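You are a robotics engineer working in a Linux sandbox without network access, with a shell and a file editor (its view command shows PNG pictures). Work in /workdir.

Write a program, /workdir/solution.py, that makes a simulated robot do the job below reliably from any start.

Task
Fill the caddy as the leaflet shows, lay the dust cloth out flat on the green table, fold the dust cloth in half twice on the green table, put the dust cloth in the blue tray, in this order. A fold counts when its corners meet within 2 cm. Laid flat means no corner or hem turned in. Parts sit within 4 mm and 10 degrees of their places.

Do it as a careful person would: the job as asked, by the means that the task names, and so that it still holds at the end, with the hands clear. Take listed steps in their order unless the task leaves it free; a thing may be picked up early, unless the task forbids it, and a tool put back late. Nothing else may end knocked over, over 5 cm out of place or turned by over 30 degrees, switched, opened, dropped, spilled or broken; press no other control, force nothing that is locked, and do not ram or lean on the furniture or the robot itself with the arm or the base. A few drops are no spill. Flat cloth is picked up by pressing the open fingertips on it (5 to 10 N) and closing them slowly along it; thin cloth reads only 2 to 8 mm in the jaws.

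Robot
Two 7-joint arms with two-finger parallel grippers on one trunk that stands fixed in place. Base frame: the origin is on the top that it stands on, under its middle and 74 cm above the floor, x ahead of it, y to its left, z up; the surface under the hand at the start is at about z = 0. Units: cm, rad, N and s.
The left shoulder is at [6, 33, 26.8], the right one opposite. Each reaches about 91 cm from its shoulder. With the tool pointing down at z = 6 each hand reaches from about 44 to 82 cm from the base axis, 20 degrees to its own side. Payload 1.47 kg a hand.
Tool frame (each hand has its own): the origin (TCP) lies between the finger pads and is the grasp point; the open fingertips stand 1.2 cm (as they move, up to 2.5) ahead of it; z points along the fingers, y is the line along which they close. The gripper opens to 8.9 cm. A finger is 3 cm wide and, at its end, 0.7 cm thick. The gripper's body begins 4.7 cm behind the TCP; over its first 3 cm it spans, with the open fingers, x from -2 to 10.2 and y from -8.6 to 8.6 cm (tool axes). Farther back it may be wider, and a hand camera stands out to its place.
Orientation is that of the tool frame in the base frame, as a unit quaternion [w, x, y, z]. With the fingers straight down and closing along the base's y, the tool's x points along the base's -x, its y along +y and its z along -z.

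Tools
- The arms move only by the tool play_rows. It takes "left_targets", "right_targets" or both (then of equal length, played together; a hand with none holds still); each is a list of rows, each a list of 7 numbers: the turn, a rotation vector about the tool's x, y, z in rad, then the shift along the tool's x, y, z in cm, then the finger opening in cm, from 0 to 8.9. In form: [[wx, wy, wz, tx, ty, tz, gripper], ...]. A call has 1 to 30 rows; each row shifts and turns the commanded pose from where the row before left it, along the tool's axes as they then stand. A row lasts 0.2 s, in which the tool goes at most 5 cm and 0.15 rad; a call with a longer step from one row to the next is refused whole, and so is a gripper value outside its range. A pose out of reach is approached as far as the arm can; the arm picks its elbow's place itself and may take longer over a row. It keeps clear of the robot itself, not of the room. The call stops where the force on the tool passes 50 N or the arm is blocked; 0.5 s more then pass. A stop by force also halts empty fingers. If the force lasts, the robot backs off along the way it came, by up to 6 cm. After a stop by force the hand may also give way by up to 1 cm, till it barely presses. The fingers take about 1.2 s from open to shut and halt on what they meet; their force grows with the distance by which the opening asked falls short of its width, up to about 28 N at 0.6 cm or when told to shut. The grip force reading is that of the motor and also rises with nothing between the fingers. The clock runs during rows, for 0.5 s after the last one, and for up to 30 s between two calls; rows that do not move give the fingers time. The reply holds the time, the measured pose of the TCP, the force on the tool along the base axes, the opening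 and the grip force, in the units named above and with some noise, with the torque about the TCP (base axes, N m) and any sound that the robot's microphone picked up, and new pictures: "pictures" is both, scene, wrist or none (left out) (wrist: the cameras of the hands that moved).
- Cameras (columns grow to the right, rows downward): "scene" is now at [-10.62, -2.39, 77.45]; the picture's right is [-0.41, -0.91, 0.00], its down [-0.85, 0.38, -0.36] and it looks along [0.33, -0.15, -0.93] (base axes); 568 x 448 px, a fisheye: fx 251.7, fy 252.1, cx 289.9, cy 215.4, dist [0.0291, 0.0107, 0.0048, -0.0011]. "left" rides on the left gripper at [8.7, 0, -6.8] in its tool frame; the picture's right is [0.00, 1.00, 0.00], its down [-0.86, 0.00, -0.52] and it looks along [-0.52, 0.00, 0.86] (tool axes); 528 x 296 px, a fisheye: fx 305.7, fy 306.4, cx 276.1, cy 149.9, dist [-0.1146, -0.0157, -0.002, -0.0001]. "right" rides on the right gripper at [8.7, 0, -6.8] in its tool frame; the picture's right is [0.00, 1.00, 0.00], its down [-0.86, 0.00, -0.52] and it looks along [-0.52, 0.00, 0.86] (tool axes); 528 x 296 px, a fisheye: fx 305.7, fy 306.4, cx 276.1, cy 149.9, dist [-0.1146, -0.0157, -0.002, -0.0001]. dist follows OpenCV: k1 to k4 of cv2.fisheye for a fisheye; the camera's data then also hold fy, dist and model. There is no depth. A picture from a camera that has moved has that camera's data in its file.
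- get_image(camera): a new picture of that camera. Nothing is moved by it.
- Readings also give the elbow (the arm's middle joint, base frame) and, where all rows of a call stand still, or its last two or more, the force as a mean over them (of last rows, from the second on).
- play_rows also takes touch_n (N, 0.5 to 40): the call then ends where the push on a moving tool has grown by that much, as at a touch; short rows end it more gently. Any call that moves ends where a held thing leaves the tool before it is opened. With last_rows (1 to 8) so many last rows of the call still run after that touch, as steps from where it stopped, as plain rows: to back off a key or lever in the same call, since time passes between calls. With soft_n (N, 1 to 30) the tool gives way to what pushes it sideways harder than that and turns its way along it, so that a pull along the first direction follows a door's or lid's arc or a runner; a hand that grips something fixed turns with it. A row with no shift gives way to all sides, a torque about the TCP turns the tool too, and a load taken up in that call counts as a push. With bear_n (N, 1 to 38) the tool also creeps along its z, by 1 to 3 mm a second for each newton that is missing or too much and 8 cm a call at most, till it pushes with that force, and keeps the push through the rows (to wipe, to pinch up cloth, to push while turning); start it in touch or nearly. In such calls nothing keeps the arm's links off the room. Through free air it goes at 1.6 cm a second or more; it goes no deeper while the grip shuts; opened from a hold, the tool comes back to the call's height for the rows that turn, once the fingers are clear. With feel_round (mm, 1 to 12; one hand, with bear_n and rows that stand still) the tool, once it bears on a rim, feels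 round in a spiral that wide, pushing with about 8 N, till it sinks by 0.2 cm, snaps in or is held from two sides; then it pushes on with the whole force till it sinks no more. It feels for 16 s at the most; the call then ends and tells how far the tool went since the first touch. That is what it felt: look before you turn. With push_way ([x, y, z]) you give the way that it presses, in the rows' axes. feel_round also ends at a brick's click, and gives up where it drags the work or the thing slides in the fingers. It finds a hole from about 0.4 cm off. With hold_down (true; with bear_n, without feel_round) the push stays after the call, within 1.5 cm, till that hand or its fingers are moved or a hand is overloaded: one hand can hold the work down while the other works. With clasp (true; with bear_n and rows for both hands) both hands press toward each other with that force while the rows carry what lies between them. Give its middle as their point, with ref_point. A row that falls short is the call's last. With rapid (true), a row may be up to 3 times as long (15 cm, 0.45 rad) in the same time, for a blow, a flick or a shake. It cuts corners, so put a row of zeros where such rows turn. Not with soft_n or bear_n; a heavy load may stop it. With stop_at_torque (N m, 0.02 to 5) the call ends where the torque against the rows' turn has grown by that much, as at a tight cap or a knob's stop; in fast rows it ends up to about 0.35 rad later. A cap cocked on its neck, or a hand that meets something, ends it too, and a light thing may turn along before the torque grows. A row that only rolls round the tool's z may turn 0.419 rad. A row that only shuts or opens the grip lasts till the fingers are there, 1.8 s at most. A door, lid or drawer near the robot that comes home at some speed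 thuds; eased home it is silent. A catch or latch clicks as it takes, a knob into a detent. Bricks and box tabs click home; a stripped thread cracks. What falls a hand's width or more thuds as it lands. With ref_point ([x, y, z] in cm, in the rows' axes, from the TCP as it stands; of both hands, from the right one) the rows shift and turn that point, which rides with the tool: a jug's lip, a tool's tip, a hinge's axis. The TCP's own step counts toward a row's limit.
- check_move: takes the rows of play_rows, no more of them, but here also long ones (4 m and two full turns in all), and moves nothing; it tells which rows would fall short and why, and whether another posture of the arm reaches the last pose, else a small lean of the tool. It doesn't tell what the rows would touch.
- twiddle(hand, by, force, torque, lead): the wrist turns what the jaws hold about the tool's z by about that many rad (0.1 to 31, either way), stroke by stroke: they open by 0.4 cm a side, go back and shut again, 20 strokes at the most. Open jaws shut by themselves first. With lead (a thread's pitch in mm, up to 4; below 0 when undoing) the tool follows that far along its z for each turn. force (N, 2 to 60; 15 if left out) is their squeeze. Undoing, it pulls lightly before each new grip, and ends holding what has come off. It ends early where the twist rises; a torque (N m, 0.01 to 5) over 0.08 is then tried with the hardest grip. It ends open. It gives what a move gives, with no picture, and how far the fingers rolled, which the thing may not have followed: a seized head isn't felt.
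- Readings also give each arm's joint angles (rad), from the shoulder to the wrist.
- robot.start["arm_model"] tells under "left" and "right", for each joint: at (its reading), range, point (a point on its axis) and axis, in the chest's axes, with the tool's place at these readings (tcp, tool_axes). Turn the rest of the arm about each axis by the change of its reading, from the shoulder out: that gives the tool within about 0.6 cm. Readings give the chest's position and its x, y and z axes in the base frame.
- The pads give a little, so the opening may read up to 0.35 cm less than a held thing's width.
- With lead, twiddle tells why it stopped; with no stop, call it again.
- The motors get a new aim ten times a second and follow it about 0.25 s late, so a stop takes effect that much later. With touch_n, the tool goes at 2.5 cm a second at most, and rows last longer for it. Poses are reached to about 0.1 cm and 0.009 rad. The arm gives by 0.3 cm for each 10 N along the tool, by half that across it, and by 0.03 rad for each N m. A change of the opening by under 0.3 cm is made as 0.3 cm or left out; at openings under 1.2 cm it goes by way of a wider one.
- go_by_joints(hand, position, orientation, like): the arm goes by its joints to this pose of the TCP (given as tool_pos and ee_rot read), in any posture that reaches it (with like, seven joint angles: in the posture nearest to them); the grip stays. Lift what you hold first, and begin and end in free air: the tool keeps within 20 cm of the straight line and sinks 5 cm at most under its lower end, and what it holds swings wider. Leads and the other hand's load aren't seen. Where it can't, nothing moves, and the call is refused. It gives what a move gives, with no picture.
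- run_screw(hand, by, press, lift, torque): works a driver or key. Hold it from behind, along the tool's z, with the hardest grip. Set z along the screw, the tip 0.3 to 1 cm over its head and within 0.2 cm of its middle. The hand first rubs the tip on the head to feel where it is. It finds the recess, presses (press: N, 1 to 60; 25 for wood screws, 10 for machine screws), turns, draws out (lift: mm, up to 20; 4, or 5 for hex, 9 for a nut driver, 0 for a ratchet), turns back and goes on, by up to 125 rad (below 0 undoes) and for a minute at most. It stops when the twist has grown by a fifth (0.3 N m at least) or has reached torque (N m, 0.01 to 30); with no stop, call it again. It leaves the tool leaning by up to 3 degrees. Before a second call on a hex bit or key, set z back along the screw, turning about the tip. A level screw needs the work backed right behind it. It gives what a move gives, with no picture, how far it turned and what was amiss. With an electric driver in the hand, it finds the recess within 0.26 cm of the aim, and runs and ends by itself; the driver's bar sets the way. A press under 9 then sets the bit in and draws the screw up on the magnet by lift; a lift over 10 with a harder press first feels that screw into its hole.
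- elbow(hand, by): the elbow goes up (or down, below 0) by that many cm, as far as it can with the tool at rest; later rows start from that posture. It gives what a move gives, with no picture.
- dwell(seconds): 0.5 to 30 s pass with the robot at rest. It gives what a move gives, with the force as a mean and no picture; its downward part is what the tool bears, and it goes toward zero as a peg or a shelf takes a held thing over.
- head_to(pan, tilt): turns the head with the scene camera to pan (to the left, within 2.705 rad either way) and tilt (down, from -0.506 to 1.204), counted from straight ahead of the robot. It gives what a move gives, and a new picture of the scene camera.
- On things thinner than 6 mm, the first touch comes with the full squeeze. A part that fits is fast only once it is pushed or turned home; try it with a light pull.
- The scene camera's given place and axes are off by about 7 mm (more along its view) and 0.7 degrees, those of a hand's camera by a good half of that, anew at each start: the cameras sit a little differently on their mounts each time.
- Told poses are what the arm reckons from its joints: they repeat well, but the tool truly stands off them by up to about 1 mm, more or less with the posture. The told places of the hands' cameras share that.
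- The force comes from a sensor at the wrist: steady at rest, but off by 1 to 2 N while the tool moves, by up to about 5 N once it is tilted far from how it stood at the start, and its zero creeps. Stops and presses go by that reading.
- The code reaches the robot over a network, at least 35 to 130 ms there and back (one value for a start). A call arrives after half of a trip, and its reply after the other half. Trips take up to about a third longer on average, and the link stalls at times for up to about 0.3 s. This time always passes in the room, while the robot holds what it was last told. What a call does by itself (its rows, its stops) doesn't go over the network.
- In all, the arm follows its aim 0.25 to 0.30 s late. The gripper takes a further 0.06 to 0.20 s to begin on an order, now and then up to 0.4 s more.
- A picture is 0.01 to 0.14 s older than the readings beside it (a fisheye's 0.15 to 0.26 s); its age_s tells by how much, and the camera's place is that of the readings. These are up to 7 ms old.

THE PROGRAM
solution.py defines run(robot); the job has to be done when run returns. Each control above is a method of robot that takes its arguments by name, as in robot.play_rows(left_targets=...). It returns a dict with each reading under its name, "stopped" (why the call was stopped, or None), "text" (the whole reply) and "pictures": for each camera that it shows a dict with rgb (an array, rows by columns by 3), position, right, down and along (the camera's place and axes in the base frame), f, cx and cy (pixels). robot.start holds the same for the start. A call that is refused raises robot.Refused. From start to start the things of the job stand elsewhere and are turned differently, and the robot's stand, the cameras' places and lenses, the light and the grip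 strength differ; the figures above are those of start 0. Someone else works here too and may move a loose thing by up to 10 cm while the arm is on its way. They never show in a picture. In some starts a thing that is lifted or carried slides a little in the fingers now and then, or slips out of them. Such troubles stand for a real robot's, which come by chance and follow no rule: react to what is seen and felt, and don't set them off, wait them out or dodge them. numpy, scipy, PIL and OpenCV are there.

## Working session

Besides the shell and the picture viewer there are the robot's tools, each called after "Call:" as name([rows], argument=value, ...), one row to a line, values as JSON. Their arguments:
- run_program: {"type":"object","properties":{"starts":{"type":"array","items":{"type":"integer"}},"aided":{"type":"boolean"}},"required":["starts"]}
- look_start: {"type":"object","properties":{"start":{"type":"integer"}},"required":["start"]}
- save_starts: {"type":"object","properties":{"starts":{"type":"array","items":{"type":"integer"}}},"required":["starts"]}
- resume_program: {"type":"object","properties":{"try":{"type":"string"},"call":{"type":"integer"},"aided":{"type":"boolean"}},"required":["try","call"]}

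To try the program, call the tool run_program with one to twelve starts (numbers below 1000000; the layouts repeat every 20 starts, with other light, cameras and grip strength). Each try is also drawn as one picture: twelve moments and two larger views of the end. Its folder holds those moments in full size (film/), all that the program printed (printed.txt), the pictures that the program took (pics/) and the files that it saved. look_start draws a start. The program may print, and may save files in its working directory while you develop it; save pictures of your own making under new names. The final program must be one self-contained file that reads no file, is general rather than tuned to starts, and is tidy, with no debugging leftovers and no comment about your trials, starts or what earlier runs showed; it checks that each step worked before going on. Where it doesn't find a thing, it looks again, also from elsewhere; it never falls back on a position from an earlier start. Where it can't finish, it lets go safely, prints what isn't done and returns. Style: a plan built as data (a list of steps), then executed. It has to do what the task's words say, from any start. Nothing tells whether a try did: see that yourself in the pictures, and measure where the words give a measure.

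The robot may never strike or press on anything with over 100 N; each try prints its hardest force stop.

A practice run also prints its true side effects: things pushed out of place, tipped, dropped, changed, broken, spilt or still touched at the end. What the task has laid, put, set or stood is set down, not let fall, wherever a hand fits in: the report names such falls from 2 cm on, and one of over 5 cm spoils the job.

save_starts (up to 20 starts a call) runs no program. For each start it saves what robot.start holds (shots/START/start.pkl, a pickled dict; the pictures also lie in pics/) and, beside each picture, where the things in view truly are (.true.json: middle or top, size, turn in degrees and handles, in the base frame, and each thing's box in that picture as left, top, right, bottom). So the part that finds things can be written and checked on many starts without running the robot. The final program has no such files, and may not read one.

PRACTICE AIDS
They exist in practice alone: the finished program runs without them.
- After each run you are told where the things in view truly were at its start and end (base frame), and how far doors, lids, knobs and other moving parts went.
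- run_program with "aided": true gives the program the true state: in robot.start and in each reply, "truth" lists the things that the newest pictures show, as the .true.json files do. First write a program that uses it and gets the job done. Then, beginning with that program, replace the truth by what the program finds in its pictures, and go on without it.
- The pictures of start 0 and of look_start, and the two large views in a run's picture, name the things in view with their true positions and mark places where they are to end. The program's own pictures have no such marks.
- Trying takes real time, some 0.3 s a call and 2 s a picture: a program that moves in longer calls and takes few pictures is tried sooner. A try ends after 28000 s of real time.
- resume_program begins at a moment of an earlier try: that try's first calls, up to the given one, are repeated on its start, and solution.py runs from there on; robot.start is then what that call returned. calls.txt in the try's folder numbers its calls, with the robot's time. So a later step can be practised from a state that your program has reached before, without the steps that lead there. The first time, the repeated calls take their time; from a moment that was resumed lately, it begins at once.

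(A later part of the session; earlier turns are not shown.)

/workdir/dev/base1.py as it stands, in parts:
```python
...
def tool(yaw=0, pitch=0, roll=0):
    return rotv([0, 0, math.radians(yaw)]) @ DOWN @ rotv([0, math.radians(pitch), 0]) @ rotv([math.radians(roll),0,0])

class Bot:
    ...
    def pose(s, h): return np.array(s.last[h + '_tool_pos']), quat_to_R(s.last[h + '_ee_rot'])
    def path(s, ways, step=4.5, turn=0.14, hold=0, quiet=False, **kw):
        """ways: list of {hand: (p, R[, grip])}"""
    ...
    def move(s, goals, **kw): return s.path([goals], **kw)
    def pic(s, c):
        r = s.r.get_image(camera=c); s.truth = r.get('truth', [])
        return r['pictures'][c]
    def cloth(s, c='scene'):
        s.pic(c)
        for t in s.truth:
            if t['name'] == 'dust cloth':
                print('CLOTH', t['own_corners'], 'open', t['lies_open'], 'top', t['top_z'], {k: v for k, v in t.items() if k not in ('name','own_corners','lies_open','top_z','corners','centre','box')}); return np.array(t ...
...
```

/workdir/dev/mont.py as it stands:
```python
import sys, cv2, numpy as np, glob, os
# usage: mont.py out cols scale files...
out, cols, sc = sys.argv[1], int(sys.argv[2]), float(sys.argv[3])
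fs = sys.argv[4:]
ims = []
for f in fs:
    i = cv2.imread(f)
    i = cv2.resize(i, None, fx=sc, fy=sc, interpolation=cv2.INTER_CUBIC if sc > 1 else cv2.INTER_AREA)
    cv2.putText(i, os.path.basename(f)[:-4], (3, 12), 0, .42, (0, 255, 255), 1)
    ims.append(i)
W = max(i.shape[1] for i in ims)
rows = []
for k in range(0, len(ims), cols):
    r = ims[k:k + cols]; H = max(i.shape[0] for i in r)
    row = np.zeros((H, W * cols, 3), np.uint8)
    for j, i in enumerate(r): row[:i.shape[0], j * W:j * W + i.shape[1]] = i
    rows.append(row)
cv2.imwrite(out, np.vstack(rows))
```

View /workdir/my/a.png

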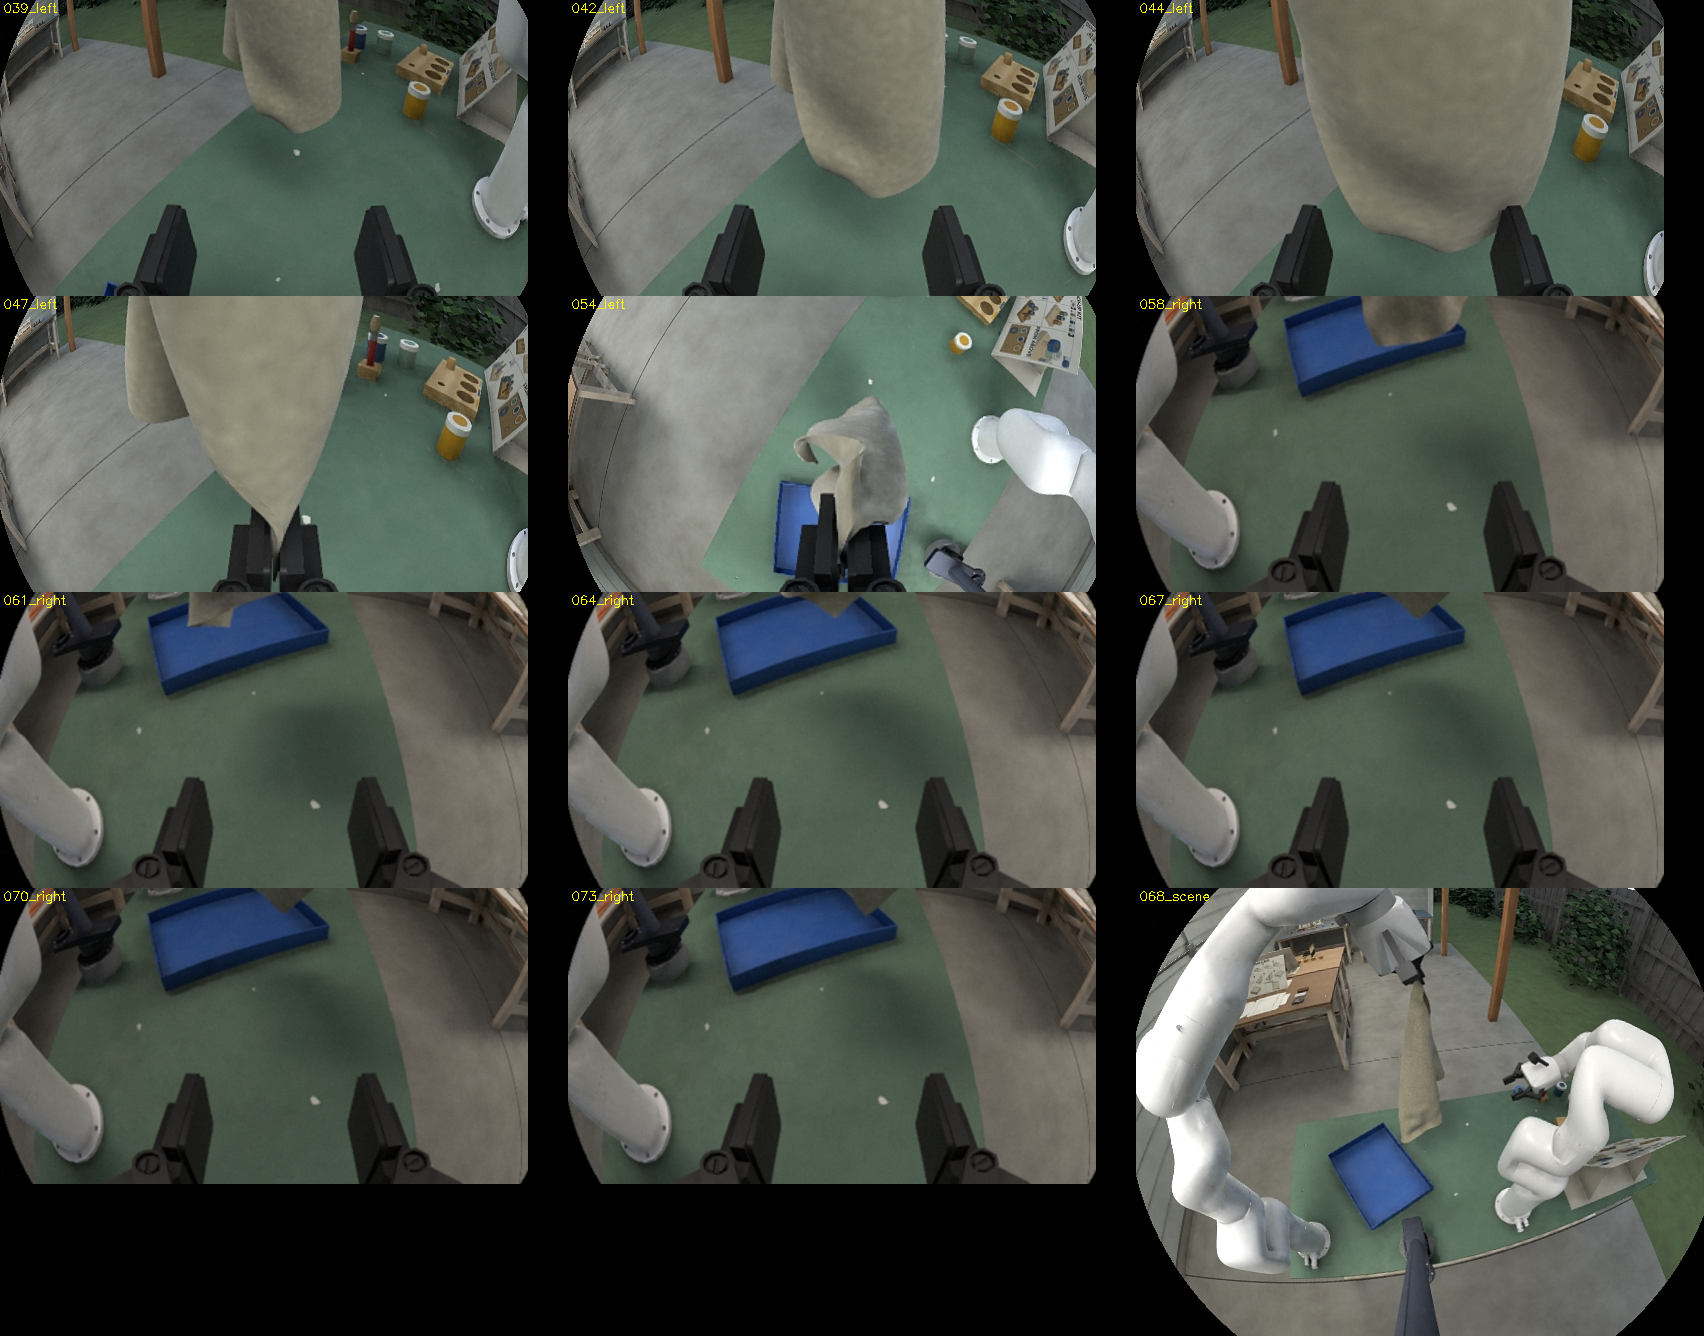

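```bash
cd /workdir; tail -4 runs/007_start0/calls.txt; cat dev/base1.py > solution.py; cat >> solution.py <<'EOF'

def run(robot):
    b = Bot(robot)
    b.move({'left': ([38, -2, 64], tool(115, 30))}, turn=.1, hold=4)
    b.move({'right': ([36, -38, 38], tool(250, 100), 7)})
    for k in range(4):
        b.pic('right'); c = b.cloth()
        b.move({'left': (None, tool(115 + 30 * (k + 1), 30))}, turn=.1, hold=3)
    b.pic('right'); c = b.cloth()
    g = c[2] + [0, 0, 1.5]
    u = g - [6, -33, g[2]]; az = math.degrees(math.atan2(u[1], u[0])); u /= np.linalg.norm(u)
    b.move({'right': (g - 12 * u, tool(az + 180, 85), 5)})
    b.pic('right')
    b.move({'right': (g - 1.5 * u, None, 5)}, step=2, hold=1)
    b.pic('right')
    b.move({'right': (None, None, 0)})
    b.pic('right'); b.cloth()
    b.move({'left': ([40, -5, 52], tool(150, 30)), 'right': ([40, -32, 52], tool(200, 30))}, step=2, hold=3)
    b.pic('right'); b.pic('left'); b.cloth()
EOF
```

```text
61 78.2 s get_image
62 82.2 s play_rows
63 82.3 s get_image
64 82.3 s get_image
```

Call:
resume_program(try="runs/007_start0", call=46, aided=true)

```text
start 0: the program ran to its end; ended at 89 s after 27 calls; force stops 0; side effects: kit cloth is still touched; picture: runs/008_start0/film.png
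truly, at the start (base frame, cm): touch-up caddy middle [26.6, -72.2, 2.7], turned 82.0 degrees; green paint sample middle [40.1, -74.8, 3.0], turned 171.0 degrees; blue paint sample middle [47.4, -73.0, 3.0], turned 150.0 degrees; yellow paint sample middle [26.9, -48.6, 3.0], turned 2.0 degrees; small tape roll middle [51.1, -54.1, 1.2], turned -79.0 degrees; round sash brush middle [46.0, -63.0, 6.9], turned 90.0 degrees; dust cloth middle [33.0, -25.5, 2.4], its own corners [[36.5, -13.3, 0.4], [27.0, -15.6, 1.7], [22.8, -23.0, 0.1], [36.8, -32.9, 0.1]], 22% lying open; green table top [24.0, -30.0, 0.0], turned 90.0 degrees; blue tray top [26.5, 8.8, 0.4], turned 116.0 degrees; leaflet middle [7.3, -74.4, 13.3], turned 89.0 degrees; blue tray middle [26.5, 8.8, 1.8], turned 116.0 degrees
truly, at the end (base frame, cm): touch-up caddy middle [26.6, -72.2, 2.7], turned 82.0 degrees; green paint sample middle [40.1, -74.8, 3.0], turned 171.0 degrees; blue paint sample middle [47.4, -73.0, 3.0], turned 150.0 degrees; yellow paint sample middle [26.9, -48.6, 3.0], turned 2.0 degrees; small tape roll middle [51.1, -54.1, 1.2], turned -79.0 degrees; round sash brush middle [46.0, -63.0, 6.9], turned 90.0 degrees; dust cloth middle [41.4, -25.9, 44.3], its own corners [[44.0, -32.9, 28.1], [34.6, -32.3, 29.6], [42.5, -31.9, 46.2], [39.2, -4.8, 49.0]], 18% lying open; green table top [24.0, -30.0, 0.0], turned 90.0 degrees; blue tray top [26.5, 8.8, 0.4], turned 116.0 degrees
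move l [37.95 -2.04 64.04] e0.08 F[-0.1, 0.8, -0.3] w0.36 elb[9.89, 29.7, 56.11] t 66.6 real 4.8 
move r [ 36.   -38.01  37.97] e0.03 F[-0.4, 0.0, -1.1] w7.0 elb[5.78, -34.39, 56.52] t 69.8 real 7.8 
CLOTH [[42.0, -1.5, 26.1], [32.9, -5.6, 15.5], [40.5, -6.4, 36.9], [37.7, -1.4, 61.1]] open 0.13 top 65.0 {}
move l [37.99 -2.04 64.04] e0.06 F[-0.1, 0.7, -1.0] w0.33 elb[9.07, 29.5, 56.2] t 72.2 real 6.1 
CLOTH [[40.5, -0.5, 25.9], [35.1, -8.1, 15.5], [42.4, -4.4, 36.9], [37.4, -1.5, 61.1]] open 0.13 top 65.0 {}
move l [38.   -2.02 64.03] e0.04 F[-0.1, 0.0, -0.7] w0.33 elb[10.21, 22.29, 54.3] t 74.7 real 5.8 
CLOTH [[39.2, 0.2, 25.9], [38.8, -8.9, 15.5], [43.2, -2.2, 36.8], [37.2, -1.9, 61.1]] open 0.13 top 65.0 {}
move l [38.05 -2.   63.84] e0.17 F[0.2, 0.3, -0.5] w0.33 elb[11.29, 20.4, 53.2] t 75.8 real 2.7  left hand out of reach, approached as far as the arm can: row 2 (row 2: the arm is stretched; short by 0.2 cm and 0.087 rad)
CLOTH [[38.5, -0.1, 25.8], [40.3, -8.7, 15.2], [43.9, -1.6, 36.7], [37.3, -1.9, 60.9]] open 0.13 top 64.8 {}
move l [38.05 -2.03 63.75] e0.09 F[-0.3, 0.3, -0.4] w0.33 elb[12.19, 19.41, 52.59] t 76.7 real 2.3  left hand out of reach, approached as far as the arm can: row 1 (row 1: the arm is stretched; short by 0.1 cm and 0.087 rad)
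CLOTH [[39.2, 0.2, 25.5], [39.0, -8.7, 15.2], [43.7, -1.9, 36.5], [37.2, -2.0, 60.8]] open 0.13 top 64.7 {}
move r [ 35.12 -21.55  37.95] e12.03 F[-0.3, 0.1, -0.7] w5.02 elb[-13.49, -15.29, 40.69] t 78.3 real 4.2  right hand out of reach, approached as far as the arm can: row 5 (row 5: the arm would meet the robot's body; short by 3.9 cm and 0.087 rad)
move r [42.52 -2.86 38.01] e0.03 F[-0.3, 0.1, -0.4] w5.02 elb[-9.6, -28.61, 51.7] t 81.9 real 7.8 
move r [42.58 -2.86 38.  ] e0.04 F[-0.4, 0.1, -0.5] w0.23 elb[-9.61, -28.58, 51.78] t 84.3 real 6.8 
CLOTH [[44.1, 3.9, 26.7], [43.5, 2.0, 16.9], [46.8, 2.4, 37.4], [37.2, -2.0, 60.8]] open 0.09 top 64.7 {}
move l [39.83 -5.13 51.86] e0.26 F[0.2, -3.9, -0.2] w0.43 elb[10.1, 35.29, 56.21] r [ 39.84 -31.84  51.95] e0.23 F[-0.3, 4.2, -0.2] w0.33 elb[-7.49, -26.01, 52.4] t 89.0 real 18.2 
CLOTH [[43.9, -33.0, 28.1], [34.5, -32.4, 29.6], [42.5, -31.9, 46.2], [39.2, -4.8, 49.0]] open 0.18 top 53.4 {}
```

```bash
cd /workdir/runs/008_start0/pics; python3 /workdir/dev/mont.py /workdir/my/a.png 3 0.85 $(ls *_right.png | sed -n '1p;3p;5p;6p;7p;8p;9p') $(ls *_left.png | tail -1) $(ls *_scene.png | tail -1); tail -14 ../calls.txt
```

```text
60 76.7 s play_rows
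61 76.7 s get_image
62 76.8 s get_image
63 78.3 s play_rows
64 78.4 s get_image
65 81.9 s play_rows
66 82.0 s get_image
67 84.3 s play_rows
68 84.4 s get_image
69 84.4 s get_image
70 89.0 s play_rows
71 89.0 s get_image
72 89.1 s get_image
73 89.1 s get_image
```

View /workdir/my/a.png

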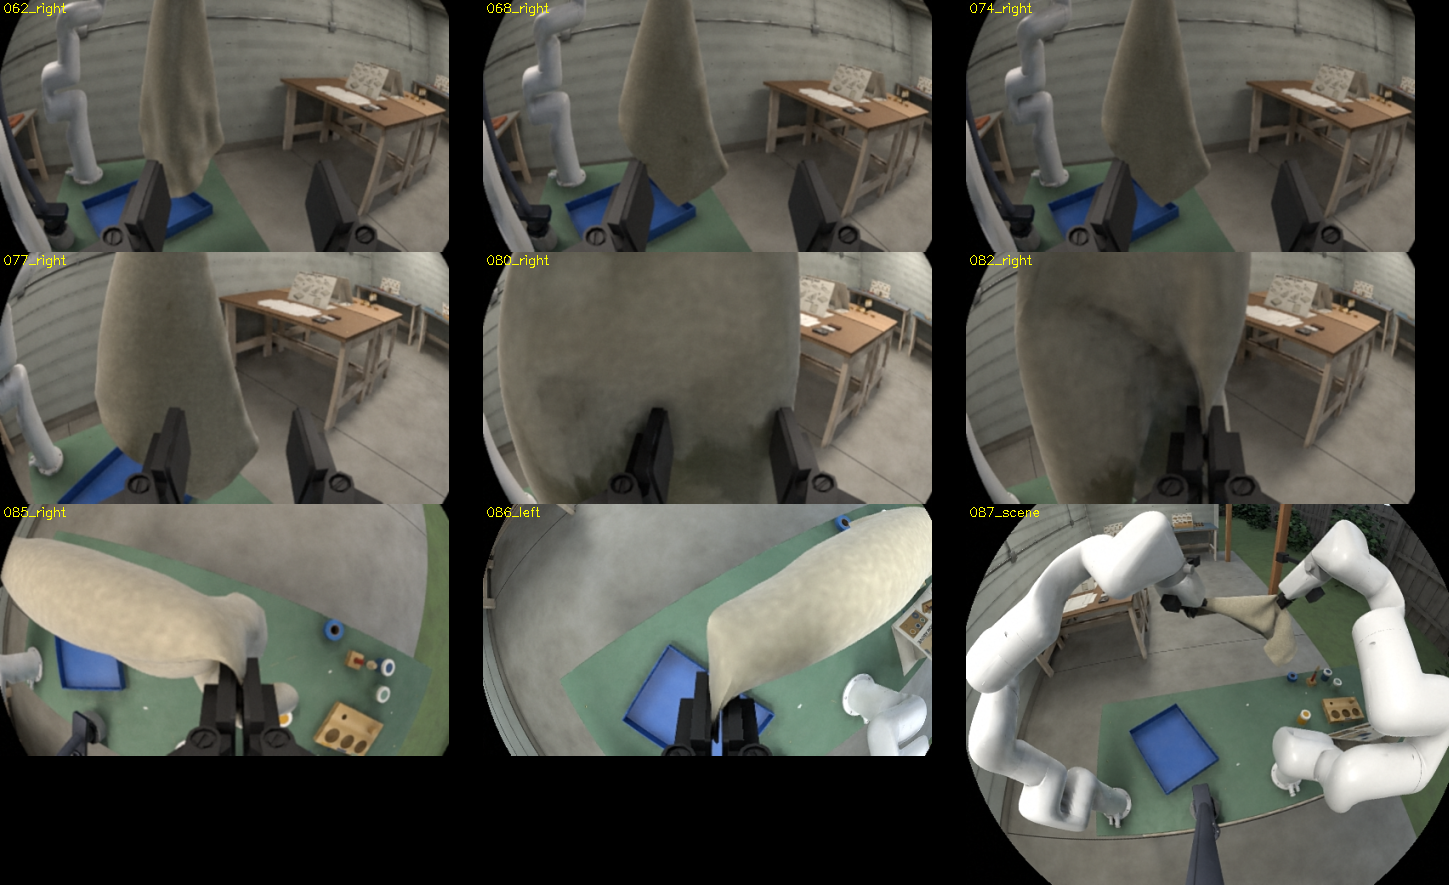

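```bash
cd /workdir; cat dev/base1.py > solution.py; cat >> solution.py <<'EOF'

def unit(a): return np.array([math.cos(math.radians(a)), math.sin(math.radians(a)), 0])
def run(robot):
    b = Bot(robot)
    b.move({'right': ([45, -55, 30], tool(120)), 'left': ([40, -32, 56], tool(118, 70))}, step=3, hold=3)
    b.path([{'left': ([40, -32, 49], None)}, {'left': ([38, -6, 24], None)}], step=2)
    c = b.cloth()
    b.move({'right': ([40, -34, 18], tool(90), 4)})
    b.pic('right'); c = b.cloth('right')
EOF
```

```text
(no output)
```

Call:
resume_program(try="runs/007_start0", call=46, aided=true)

```text
start 0: the program ran to its end; ended at 77 s after 6 calls; force stops 0; side effects: kit cloth is still touched; picture: runs/009_start0/film.png
truly, at the start (base frame, cm): touch-up caddy middle [26.6, -72.2, 2.7], turned 82.0 degrees; green paint sample middle [40.1, -74.8, 3.0], turned 171.0 degrees; blue paint sample middle [47.4, -73.0, 3.0], turned 150.0 degrees; yellow paint sample middle [26.9, -48.6, 3.0], turned 2.0 degrees; small tape roll middle [51.1, -54.1, 1.2], turned -79.0 degrees; round sash brush middle [46.0, -63.0, 6.9], turned 90.0 degrees; dust cloth middle [33.0, -25.5, 2.4], its own corners [[36.5, -13.3, 0.4], [27.0, -15.6, 1.7], [22.8, -23.0, 0.1], [36.8, -32.9, 0.1]], 22% lying open; green table top [24.0, -30.0, 0.0], turned 90.0 degrees; blue tray top [26.5, 8.8, 0.4], turned 116.0 degrees; leaflet middle [7.3, -74.4, 13.3], turned 89.0 degrees; blue tray middle [26.5, 8.8, 1.8], turned 116.0 degrees
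truly, at the end (base frame, cm): touch-up caddy middle [26.6, -72.2, 2.7], turned 82.0 degrees; green paint sample middle [40.1, -74.8, 3.0], turned 171.0 degrees; blue paint sample middle [47.4, -73.0, 3.0], turned 150.0 degrees; yellow paint sample middle [26.9, -48.6, 3.0], turned 2.0 degrees; small tape roll middle [51.1, -54.1, 1.2], turned -79.0 degrees; round sash brush middle [46.0, -63.0, 6.9], turned 90.0 degrees; dust cloth middle [38.8, -17.8, 7.4], its own corners [[39.2, -19.8, 0.1], [36.6, -38.4, 0.3], [43.4, -12.3, 0.1], [38.8, -7.0, 21.2]], 27% lying open; green table top [24.0, -30.0, 0.0], turned 90.0 degrees; blue tray top [26.5, 8.8, 0.4], turned 116.0 degrees; blue tray middle [26.5, 8.8, 1.8], turned 116.0 degrees
move l [ 40.07 -31.94  55.91] e0.13 F[0.1, 2.0, -0.5] w0.36 elb[8.79, 20.0, 53.41] r [ 45.01 -54.96  30.  ] e0.04 F[0.2, -0.1, -0.4] w6.01 elb[8.91, -32.1, 56.4] t 69.8 real 18.1 
move l [38.05 -5.88 24.04] e0.14 F[0.2, 1.8, -0.3] w0.33 elb[28.12, 43.32, 43.91] t 75.2 real 17.9 
CLOTH [[39.2, -19.8, 0.1], [36.6, -38.4, 0.3], [43.4, -12.3, 0.1], [38.8, -7.0, 21.2]] open 0.27 top 26.3 {}
move r [ 40.01 -34.    17.95] e0.05 F[0.0, -0.1, -0.4] w3.99 elb[1.4, -18.91, 52.6] t 77.0 real 5.2 
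CLOTH [[39.2, -19.8, 0.1], [36.6, -38.4, 0.3], [43.4, -12.3, 0.1], [38.8, -7.0, 21.2]] open 0.27 top 26.3 {}
```

```bash
cd /workdir; cat dev/base1.py > solution.py; cat >> solution.py <<'EOF'

def unit(a): return np.array([math.cos(math.radians(a)), math.sin(math.radians(a)), 0])
def pinch2(s, h, w0, bear, n, shift=0):
    p, R = s.cmd[h]
    s.move({h: ([p[0], p[1], 3.3], None, w0)}, quiet=True)
    rows = [[0]*6 + [w0]] * 6 + [[0, 0, 0, 0, shift / n, 0.001, float(g)] for g in np.linspace(w0, 0, n + 1)[1:]] + [[0]*7] * 2
    t0 = time.time(); t1 = s.last['t']
    s.last = s.r.play_rows(**{h + '_targets': rows}, bear_n=bear); s.grip[h] = 0
    s.cmd[h] = (s.pose(h)[0], R)
    print('pinch', s.pose(h)[0], s.last[h + '_ft_force'], 'w', s.last[h + '_grip_width'], 'dt %.1f' % (s.last['t'] - t1), 'real %.1f' % (time.time() - t0), s.last['stopped'])
def run(robot):
    b = Bot(robot)
    c = b.cloth('right')[1]
    for name, depth, turn, w0, bear, n in [('across', 4, 0, 4, 7, 10), ('along', 3.5, 90, 4, 7, 10), ('along outside', 1.0, 90, 4, 7, 10), ('across deep', 5, 0, 6, 9, 10)]:
        print('==', name)
        u = np.array([38.5, -20, 0]) - c * [1, 1, 0]; u /= np.linalg.norm(u); az = math.degrees(math.atan2(u[1], u[0]))
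        g = c * [1, 1, 0] + depth * u
        b.move({'right': (g + [0, 0, 6], tool(az + turn), w0)}, quiet=True)
        b.pic('right')
        pinch2(b, 'right', w0, bear, n)
        b.pic('right')
        b.move({'right': (g + [0, 0, 6], None)}, step=1.5)
        b.cloth('right')
        b.move({'right': (g + [0, 0, 3], None)}, step=1.5, quiet=True)
        b.move({'right': (None, None, w0)}, quiet=True)
        b.move({'right': (g + [0, 0, 8], None)}, step=1.5, quiet=True)
        c = b.cloth('right')[1]
EOF
```

```text
(no output)
```

Call:
resume_program(try="runs/009_start0", call=52, aided=true)

```text
start 0: the program ran to its end; ended at 142 s after 45 calls; force stops 0; side effects: kit cloth is still touched; picture: runs/010_start0/film.png
truly, at the start (base frame, cm): touch-up caddy middle [26.6, -72.2, 2.7], turned 82.0 degrees; green paint sample middle [40.1, -74.8, 3.0], turned 171.0 degrees; blue paint sample middle [47.4, -73.0, 3.0], turned 150.0 degrees; yellow paint sample middle [26.9, -48.6, 3.0], turned 2.0 degrees; small tape roll middle [51.1, -54.1, 1.2], turned -79.0 degrees; round sash brush middle [46.0, -63.0, 6.9], turned 90.0 degrees; dust cloth middle [33.0, -25.5, 2.4], its own corners [[36.5, -13.3, 0.4], [27.0, -15.6, 1.7], [22.8, -23.0, 0.1], [36.8, -32.9, 0.1]], 22% lying open; green table top [24.0, -30.0, 0.0], turned 90.0 degrees; blue tray top [26.5, 8.8, 0.4], turned 116.0 degrees; leaflet middle [7.3, -74.4, 13.3], turned 89.0 degrees; blue tray middle [26.5, 8.8, 1.8], turned 116.0 degrees
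truly, at the end (base frame, cm): touch-up caddy middle [26.6, -72.2, 2.7], turned 82.0 degrees; green paint sample middle [40.1, -74.8, 3.0], turned 171.0 degrees; blue paint sample middle [47.4, -73.0, 3.0], turned 150.0 degrees; yellow paint sample middle [26.9, -48.6, 3.0], turned 2.0 degrees; small tape roll middle [51.1, -54.1, 1.2], turned -79.0 degrees; round sash brush middle [46.0, -63.0, 6.9], turned 90.0 degrees; dust cloth middle [38.4, -18.9, 7.5], its own corners [[38.8, -21.9, 0.2], [36.9, -41.6, 0.1], [43.3, -12.2, 0.1], [38.8, -7.0, 21.2]], 32% lying open; green table top [24.0, -30.0, 0.0], turned 90.0 degrees; blue tray top [26.5, 8.8, 0.4], turned 116.0 degrees; blue tray middle [26.5, 8.8, 1.8], turned 116.0 degrees
CLOTH [[39.2, -19.8, 0.1], [36.6, -38.4, 0.3], [43.4, -12.3, 0.1], [38.8, -7.0, 21.2]] open 0.27 top 26.3 {}
== across
pinch [ 37.09 -34.28   2.59] [-2.1, -0.1, 8.9] w 0.0 dt 6.3 real 21.0 None
move r [ 36.92 -34.41   5.04] e0.96 F[-0.1, 0.0, -0.1] w0.0 elb[7.1, -24.18, 55.2] t 86.7 real 3.4 stopped in row 3 (right hand): the held thing left the tool; the commanded pose is now the
CLOTH [[39.2, -19.8, 0.1], [36.0, -38.9, 0.3], [43.3, -12.2, 0.1], [38.8, -7.0, 21.2]] open 0.28 top 26.3 {}
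CLOTH [[39.2, -19.8, 0.1], [36.9, -39.0, 0.3], [43.3, -12.2, 0.1], [38.8, -7.0, 21.2]] open 0.28 top 26.3 {}
== along
pinch [ 37.39 -35.58   2.68] [-1.6, -0.4, 10.2] w 0.26 dt 9.9 real 26.8 None
move r [ 36.98 -35.47   5.74] e0.34 F[-0.4, -0.1, -0.1] w0.23 elb[6.41, -28.28, 56.2] t 105.8 real 3.4 
CLOTH [[39.2, -19.8, 0.1], [36.4, -36.8, 2.1], [43.8, -13.3, 0.3], [38.8, -7.0, 21.2]] open 0.29 top 26.3 {}
CLOTH [[39.2, -19.8, 0.1], [36.4, -39.4, 0.1], [43.8, -13.3, 0.3], [38.8, -7.0, 21.2]] open 0.3 top 26.3 {}
== along outside
pinch [ 36.45 -38.33   2.62] [0.3, -0.5, 4.9] w 0.23 dt 9.3 real 29.1 None
move r [ 36.39 -38.4    5.77] e0.26 F[-0.3, 0.0, -0.3] w0.23 elb[6.51, -28.8, 56.28] t 122.0 real 3.8 
CLOTH [[39.2, -19.8, 0.1], [36.6, -38.9, 2.3], [43.8, -13.0, 0.3], [38.8, -7.0, 21.2]] open 0.32 top 26.3 {}
CLOTH [[39.2, -19.8, 0.1], [36.6, -41.0, 0.1], [43.8, -13.1, 0.3], [38.8, -7.0, 21.2]] open 0.33 top 26.3 {}
== across deep
pinch [ 37.14 -36.02   2.61] [-2.8, 1.3, 12.6] w 0.2 dt 6.5 real 19.8 None
move r [ 36.74 -35.98   5.8 ] e0.37 F[-0.1, -0.1, -0.7] w0.2 elb[6.4, -24.9, 55.4] t 137.7 real 3.3 
CLOTH [[39.0, -20.9, 0.1], [36.5, -41.2, 3.9], [43.7, -12.7, 0.3], [38.8, -7.0, 21.2]] open 0.3 top 26.3 {}
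CLOTH [[38.8, -21.9, 0.2], [36.9, -41.6, 0.1], [43.3, -12.2, 0.1], [38.8, -7.0, 21.2]] open 0.32 top 26.3 {}
```

```bash
cd /workdir/runs/010_start0/pics; python3 /workdir/dev/mont.py /workdir/my/a.png 4 0.8 $(ls *_right.png | tail -16)
```

```text
(no output)
```

View /workdir/my/a.png

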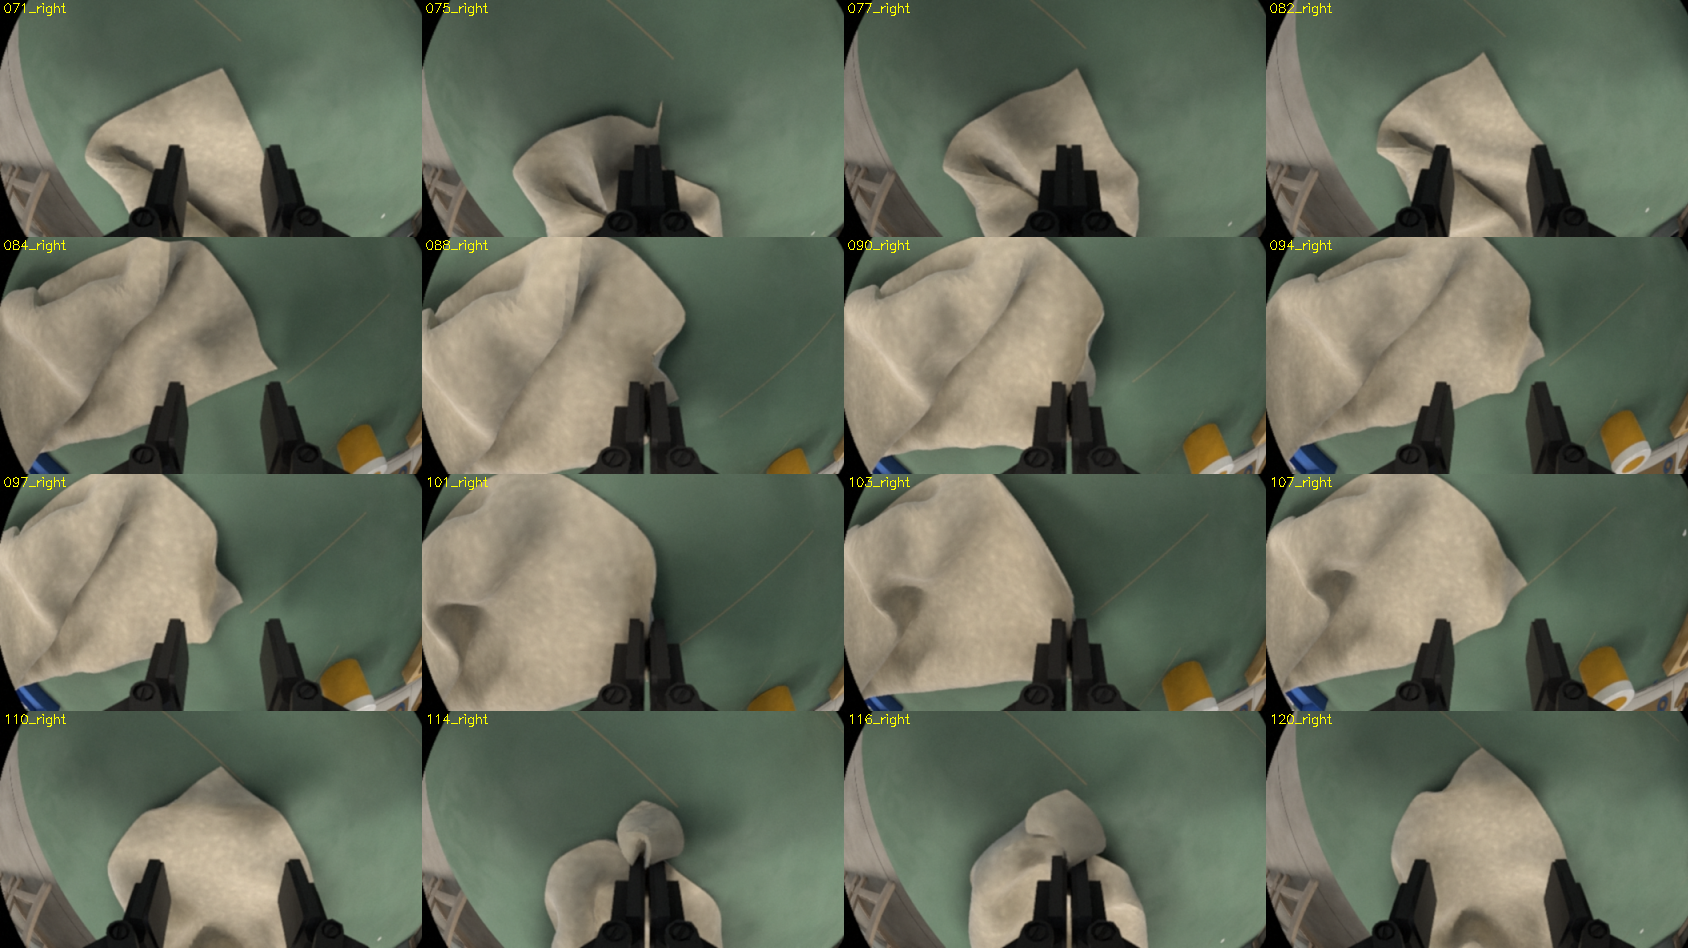

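```bash
cd /workdir
cat > dev/base2.py <<'EOF'
import math, time, pickle
import numpy as np, cv2
from scipy.spatial.transform import Rotation as Rot
np.set_printoptions(precision=2, suppress=True, linewidth=160)
HANDS = ('left', 'right')
SHOULDER = {'left': np.array([6., 33.]), 'right': np.array([6., -33.])}
DOWN = np.diag([-1.0, 1.0, -1.0])
def rotv(v): return cv2.Rodrigues(np.asarray(v, float))[0]
def logR(R): return Rot.from_matrix(R).as_rotvec()
def unit(a): return np.array([math.cos(math.radians(a)), math.sin(math.radians(a))])
def heading(v): return math.degrees(math.atan2(v[1], v[0]))
def near(a, ref, period=360): return ref + (a - ref + period / 2) % period - period / 2
def azimuth(h, xy): return heading(np.asarray(xy[:2]) - SHOULDER[h])
def P(xy, z, yaw, lean=(0, 0)): return np.array([xy[0], xy[1], z, yaw, lean[0], lean[1]], float)
def axes(p): return rotv(np.radians([p[5], -p[4], 0])) @ rotv([0, 0, math.radians(p[3])]) @ DOWN
def easy(h, xy, z, pitch=0, turn=0):
    a = azimuth(h, xy); return P(xy, z, a + 180 + turn, unit(a) * pitch)

class Bot:
    def __init__(s, robot):
        s.r = robot; s.last = robot.start
        s.grip = {h: (0 if robot.start[h + '_finger_force'] > 15 else min(8.9, robot.start[h + '_grip_width'] + .02)) for h in HANDS}
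    def pose(s, h):
        q = s.last[h + '_ee_rot']; R = Rot.from_quat([q[1], q[2], q[3], q[0]]).as_matrix(); p = s.last[h + '_tool_pos']
        z = R[:, 2]; lean = z[:2] / (np.linalg.norm(z[:2]) + 1e-12) * math.degrees(math.acos(np.clip(-z[2], -1, 1)))
        x = rotv(np.radians([lean[1], -lean[0], 0])).T @ R[:, 0]
        j7 = s.last[h + '_joint angles'][6] * (1 if h == 'right' else -1)
        return P(p, p[2], near(heading(-x), azimuth(h, p) + 180 - math.degrees(j7)), lean)
    def width(s, h): return s.last[h + '_grip_width']
    def go(s, *ways, step=4.5, turn=0.14, hold=0, grip=None, quiet=False, **kw):
        hands = sorted({h for w in ways for h in w} | set(grip or {})); rows = {h: [] for h in hands}
        s.grip.update(grip or {})
        cur = {h: s.pose(h) for h in hands}
        for goals in ways:
            n = 1
            for h in goals:
                d = goals[h] - cur[h]
                n = max(n, math.ceil(np.linalg.norm(d[:3]) / step), math.ceil(math.radians(np.linalg.norm(d[3:])) / turn))
            while True:
                new = {}
                for h in hands:
                    ps = np.linspace(cur[h], goals.get(h, cur[h]), n + 1); Rs = [axes(p) for p in ps]
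                    new[h] = [[*map(float, logR(Rs[i].T @ Rs[i + 1])), *map(float, Rs[i].T @ (ps[i + 1, :3] - ps[i, :3])), float(s.grip[h])] for i in range(n)]
                if max(np.linalg.norm(r[:3]) for h in hands for r in new[h]) < .149: break
                n += 1
            for h in hands: rows[h] += new[h]; cur[h] = goals.get(h, cur[h])
        for h in hands: rows[h] += [[0, 0, 0, 0, 0, 0, float(s.grip[h])]] * hold
        for i in range(0, len(rows[hands[0]]), 30):
            t0 = time.time()
            s.last = s.r.play_rows(**{h + '_targets': r[i:i + 30] for h, r in rows.items()}, **kw)
            odd = [l for l in s.last['text'].split('\n') if 'reach' in l or 'sound' in l or 'short' in l]
            if not quiet or odd or s.last['stopped']:
                print('go', *[f"{h[0]} {s.pose(h).round(1)} F{s.last[h+'_ft_force']} w{s.width(h)} ez{s.last[h+'_elbow'][2]:.0f}" for h in hands], 't', s.last['t'], (s.last['stopped'] or '')[:70], *odd)
            if s.last['stopped'] or any('reach' in l for l in odd): return False
        return True
    def rel(s, h, dx=0, dy=0, dz=0): return s.pose(h) + [dx, dy, dz, 0, 0, 0]
    def fingers(s, **grip): s.go({}, grip=grip, quiet=True)
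    def pinch(s, hands, bear=7, n=8, shift=None):
        t1 = s.last['t']; rows = {}
        for h in hands:
            w0 = s.grip[h]; sh = (shift or {}).get(h, 0)
            rows[h + '_targets'] = [[0]*6 + [w0]] * 5 + [[0, 0, 0, 0.012 * (-1) ** i, sh / n, 0, float(g)] for i, g in enumerate(np.linspace(w0, 0, n + 1)[1:])] + [[0]*7]
            s.grip[h] = 0
        s.last = s.r.play_rows(**rows, bear_n=bear)
        print('pinch', *[f"{h[0]} {s.pose(h).round(1)} F{s.last[h+'_ft_force']} w{s.width(h)}" for h in hands], 'dt %.1f' % (s.last['t'] - t1), s.last['stopped'])
    def pic(s, c):
        r = s.r.get_image(camera=c); s.truth = r.get('truth', [])
        return r['pictures'][c]
    def cloth(s, c='scene'):
        s.pic(c)
        for t in s.truth:
            if t['name'] == 'dust cloth':
                print('CLOTH', t['own_corners'], 'open', t['lies_open'], 'top', t['top_z'], {k: v for k, v in t.items() if k not in ('name','own_corners','lies_open','top_z','corners','centre','box')}); return np.array(t['own_corners'])
    def thing(s, name):
        return [t for t in s.truth if t['name'] == name and 'centre' in t][0]
def close_yaw(h, xy, direction, prefer=0):
    """yaw at which the fingers close along direction"""
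    return near(direction + 90, azimuth(h, xy) + 180 + prefer, 180)
EOF
cat dev/base2.py > solution.py; cat >> solution.py <<'EOF'

def run(robot):
    b = Bot(robot)
    b.last = robot.head_to(pan=-0.1, tilt=1.05); b.truth = b.last['truth']
    t = b.thing('blue tray'); c = np.array(t['centre'][:2]); th = t['yaw']
    g = c - 11.75 * unit(th); yaw = close_yaw('left', g, th)
    b.go({'right': b.rel('right', dz=3)})
    b.go({'left': P(g, 12, yaw), 'right': easy('right', (42, -60), 36)}, grip={'left': 3.5})
    b.pic('left')
    b.go({'left': P(g, 3.9, yaw)}, step=2)
    b.fingers(left=0)
    b.go({'left': P((30.5, 17.25), 3.9, yaw + 90 - th)}, step=1.5, turn=.05, hold=2)
    b.fingers(left=3)
    b.go({'left': b.rel('left', dz=12)}, {'left': easy('left', (40, 25), 30)})
    b.cloth(); print(b.thing('blue tray'))
    # heap
    g = np.array(b.thing('dust cloth')['centre'][:2]) + [4, 0]
    b.go({'right': easy('right', g, 14)}, grip={'right': 3})
    b.pic('right')
    b.go({'right': easy('right', g, 5)}, step=2)
    b.fingers(right=0)
    b.go({'right': easy('right', (40, -15), 45, 20)}, {'right': easy('right', (40, 8), 54, 45)}, step=3.5, hold=3)
    c = b.cloth()
    b.go({'right': easy('right', (40, -32), 16, 0)}, step=2.5)
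    c = b.cloth()
    tip = c[np.argmax(c[:, 1])][:2]
    b.go({'left': easy('left', tip + [0, 3], 20)}, grip={'left': 4})
    b.pic('left')
EOF
```

```text
(no output)
```

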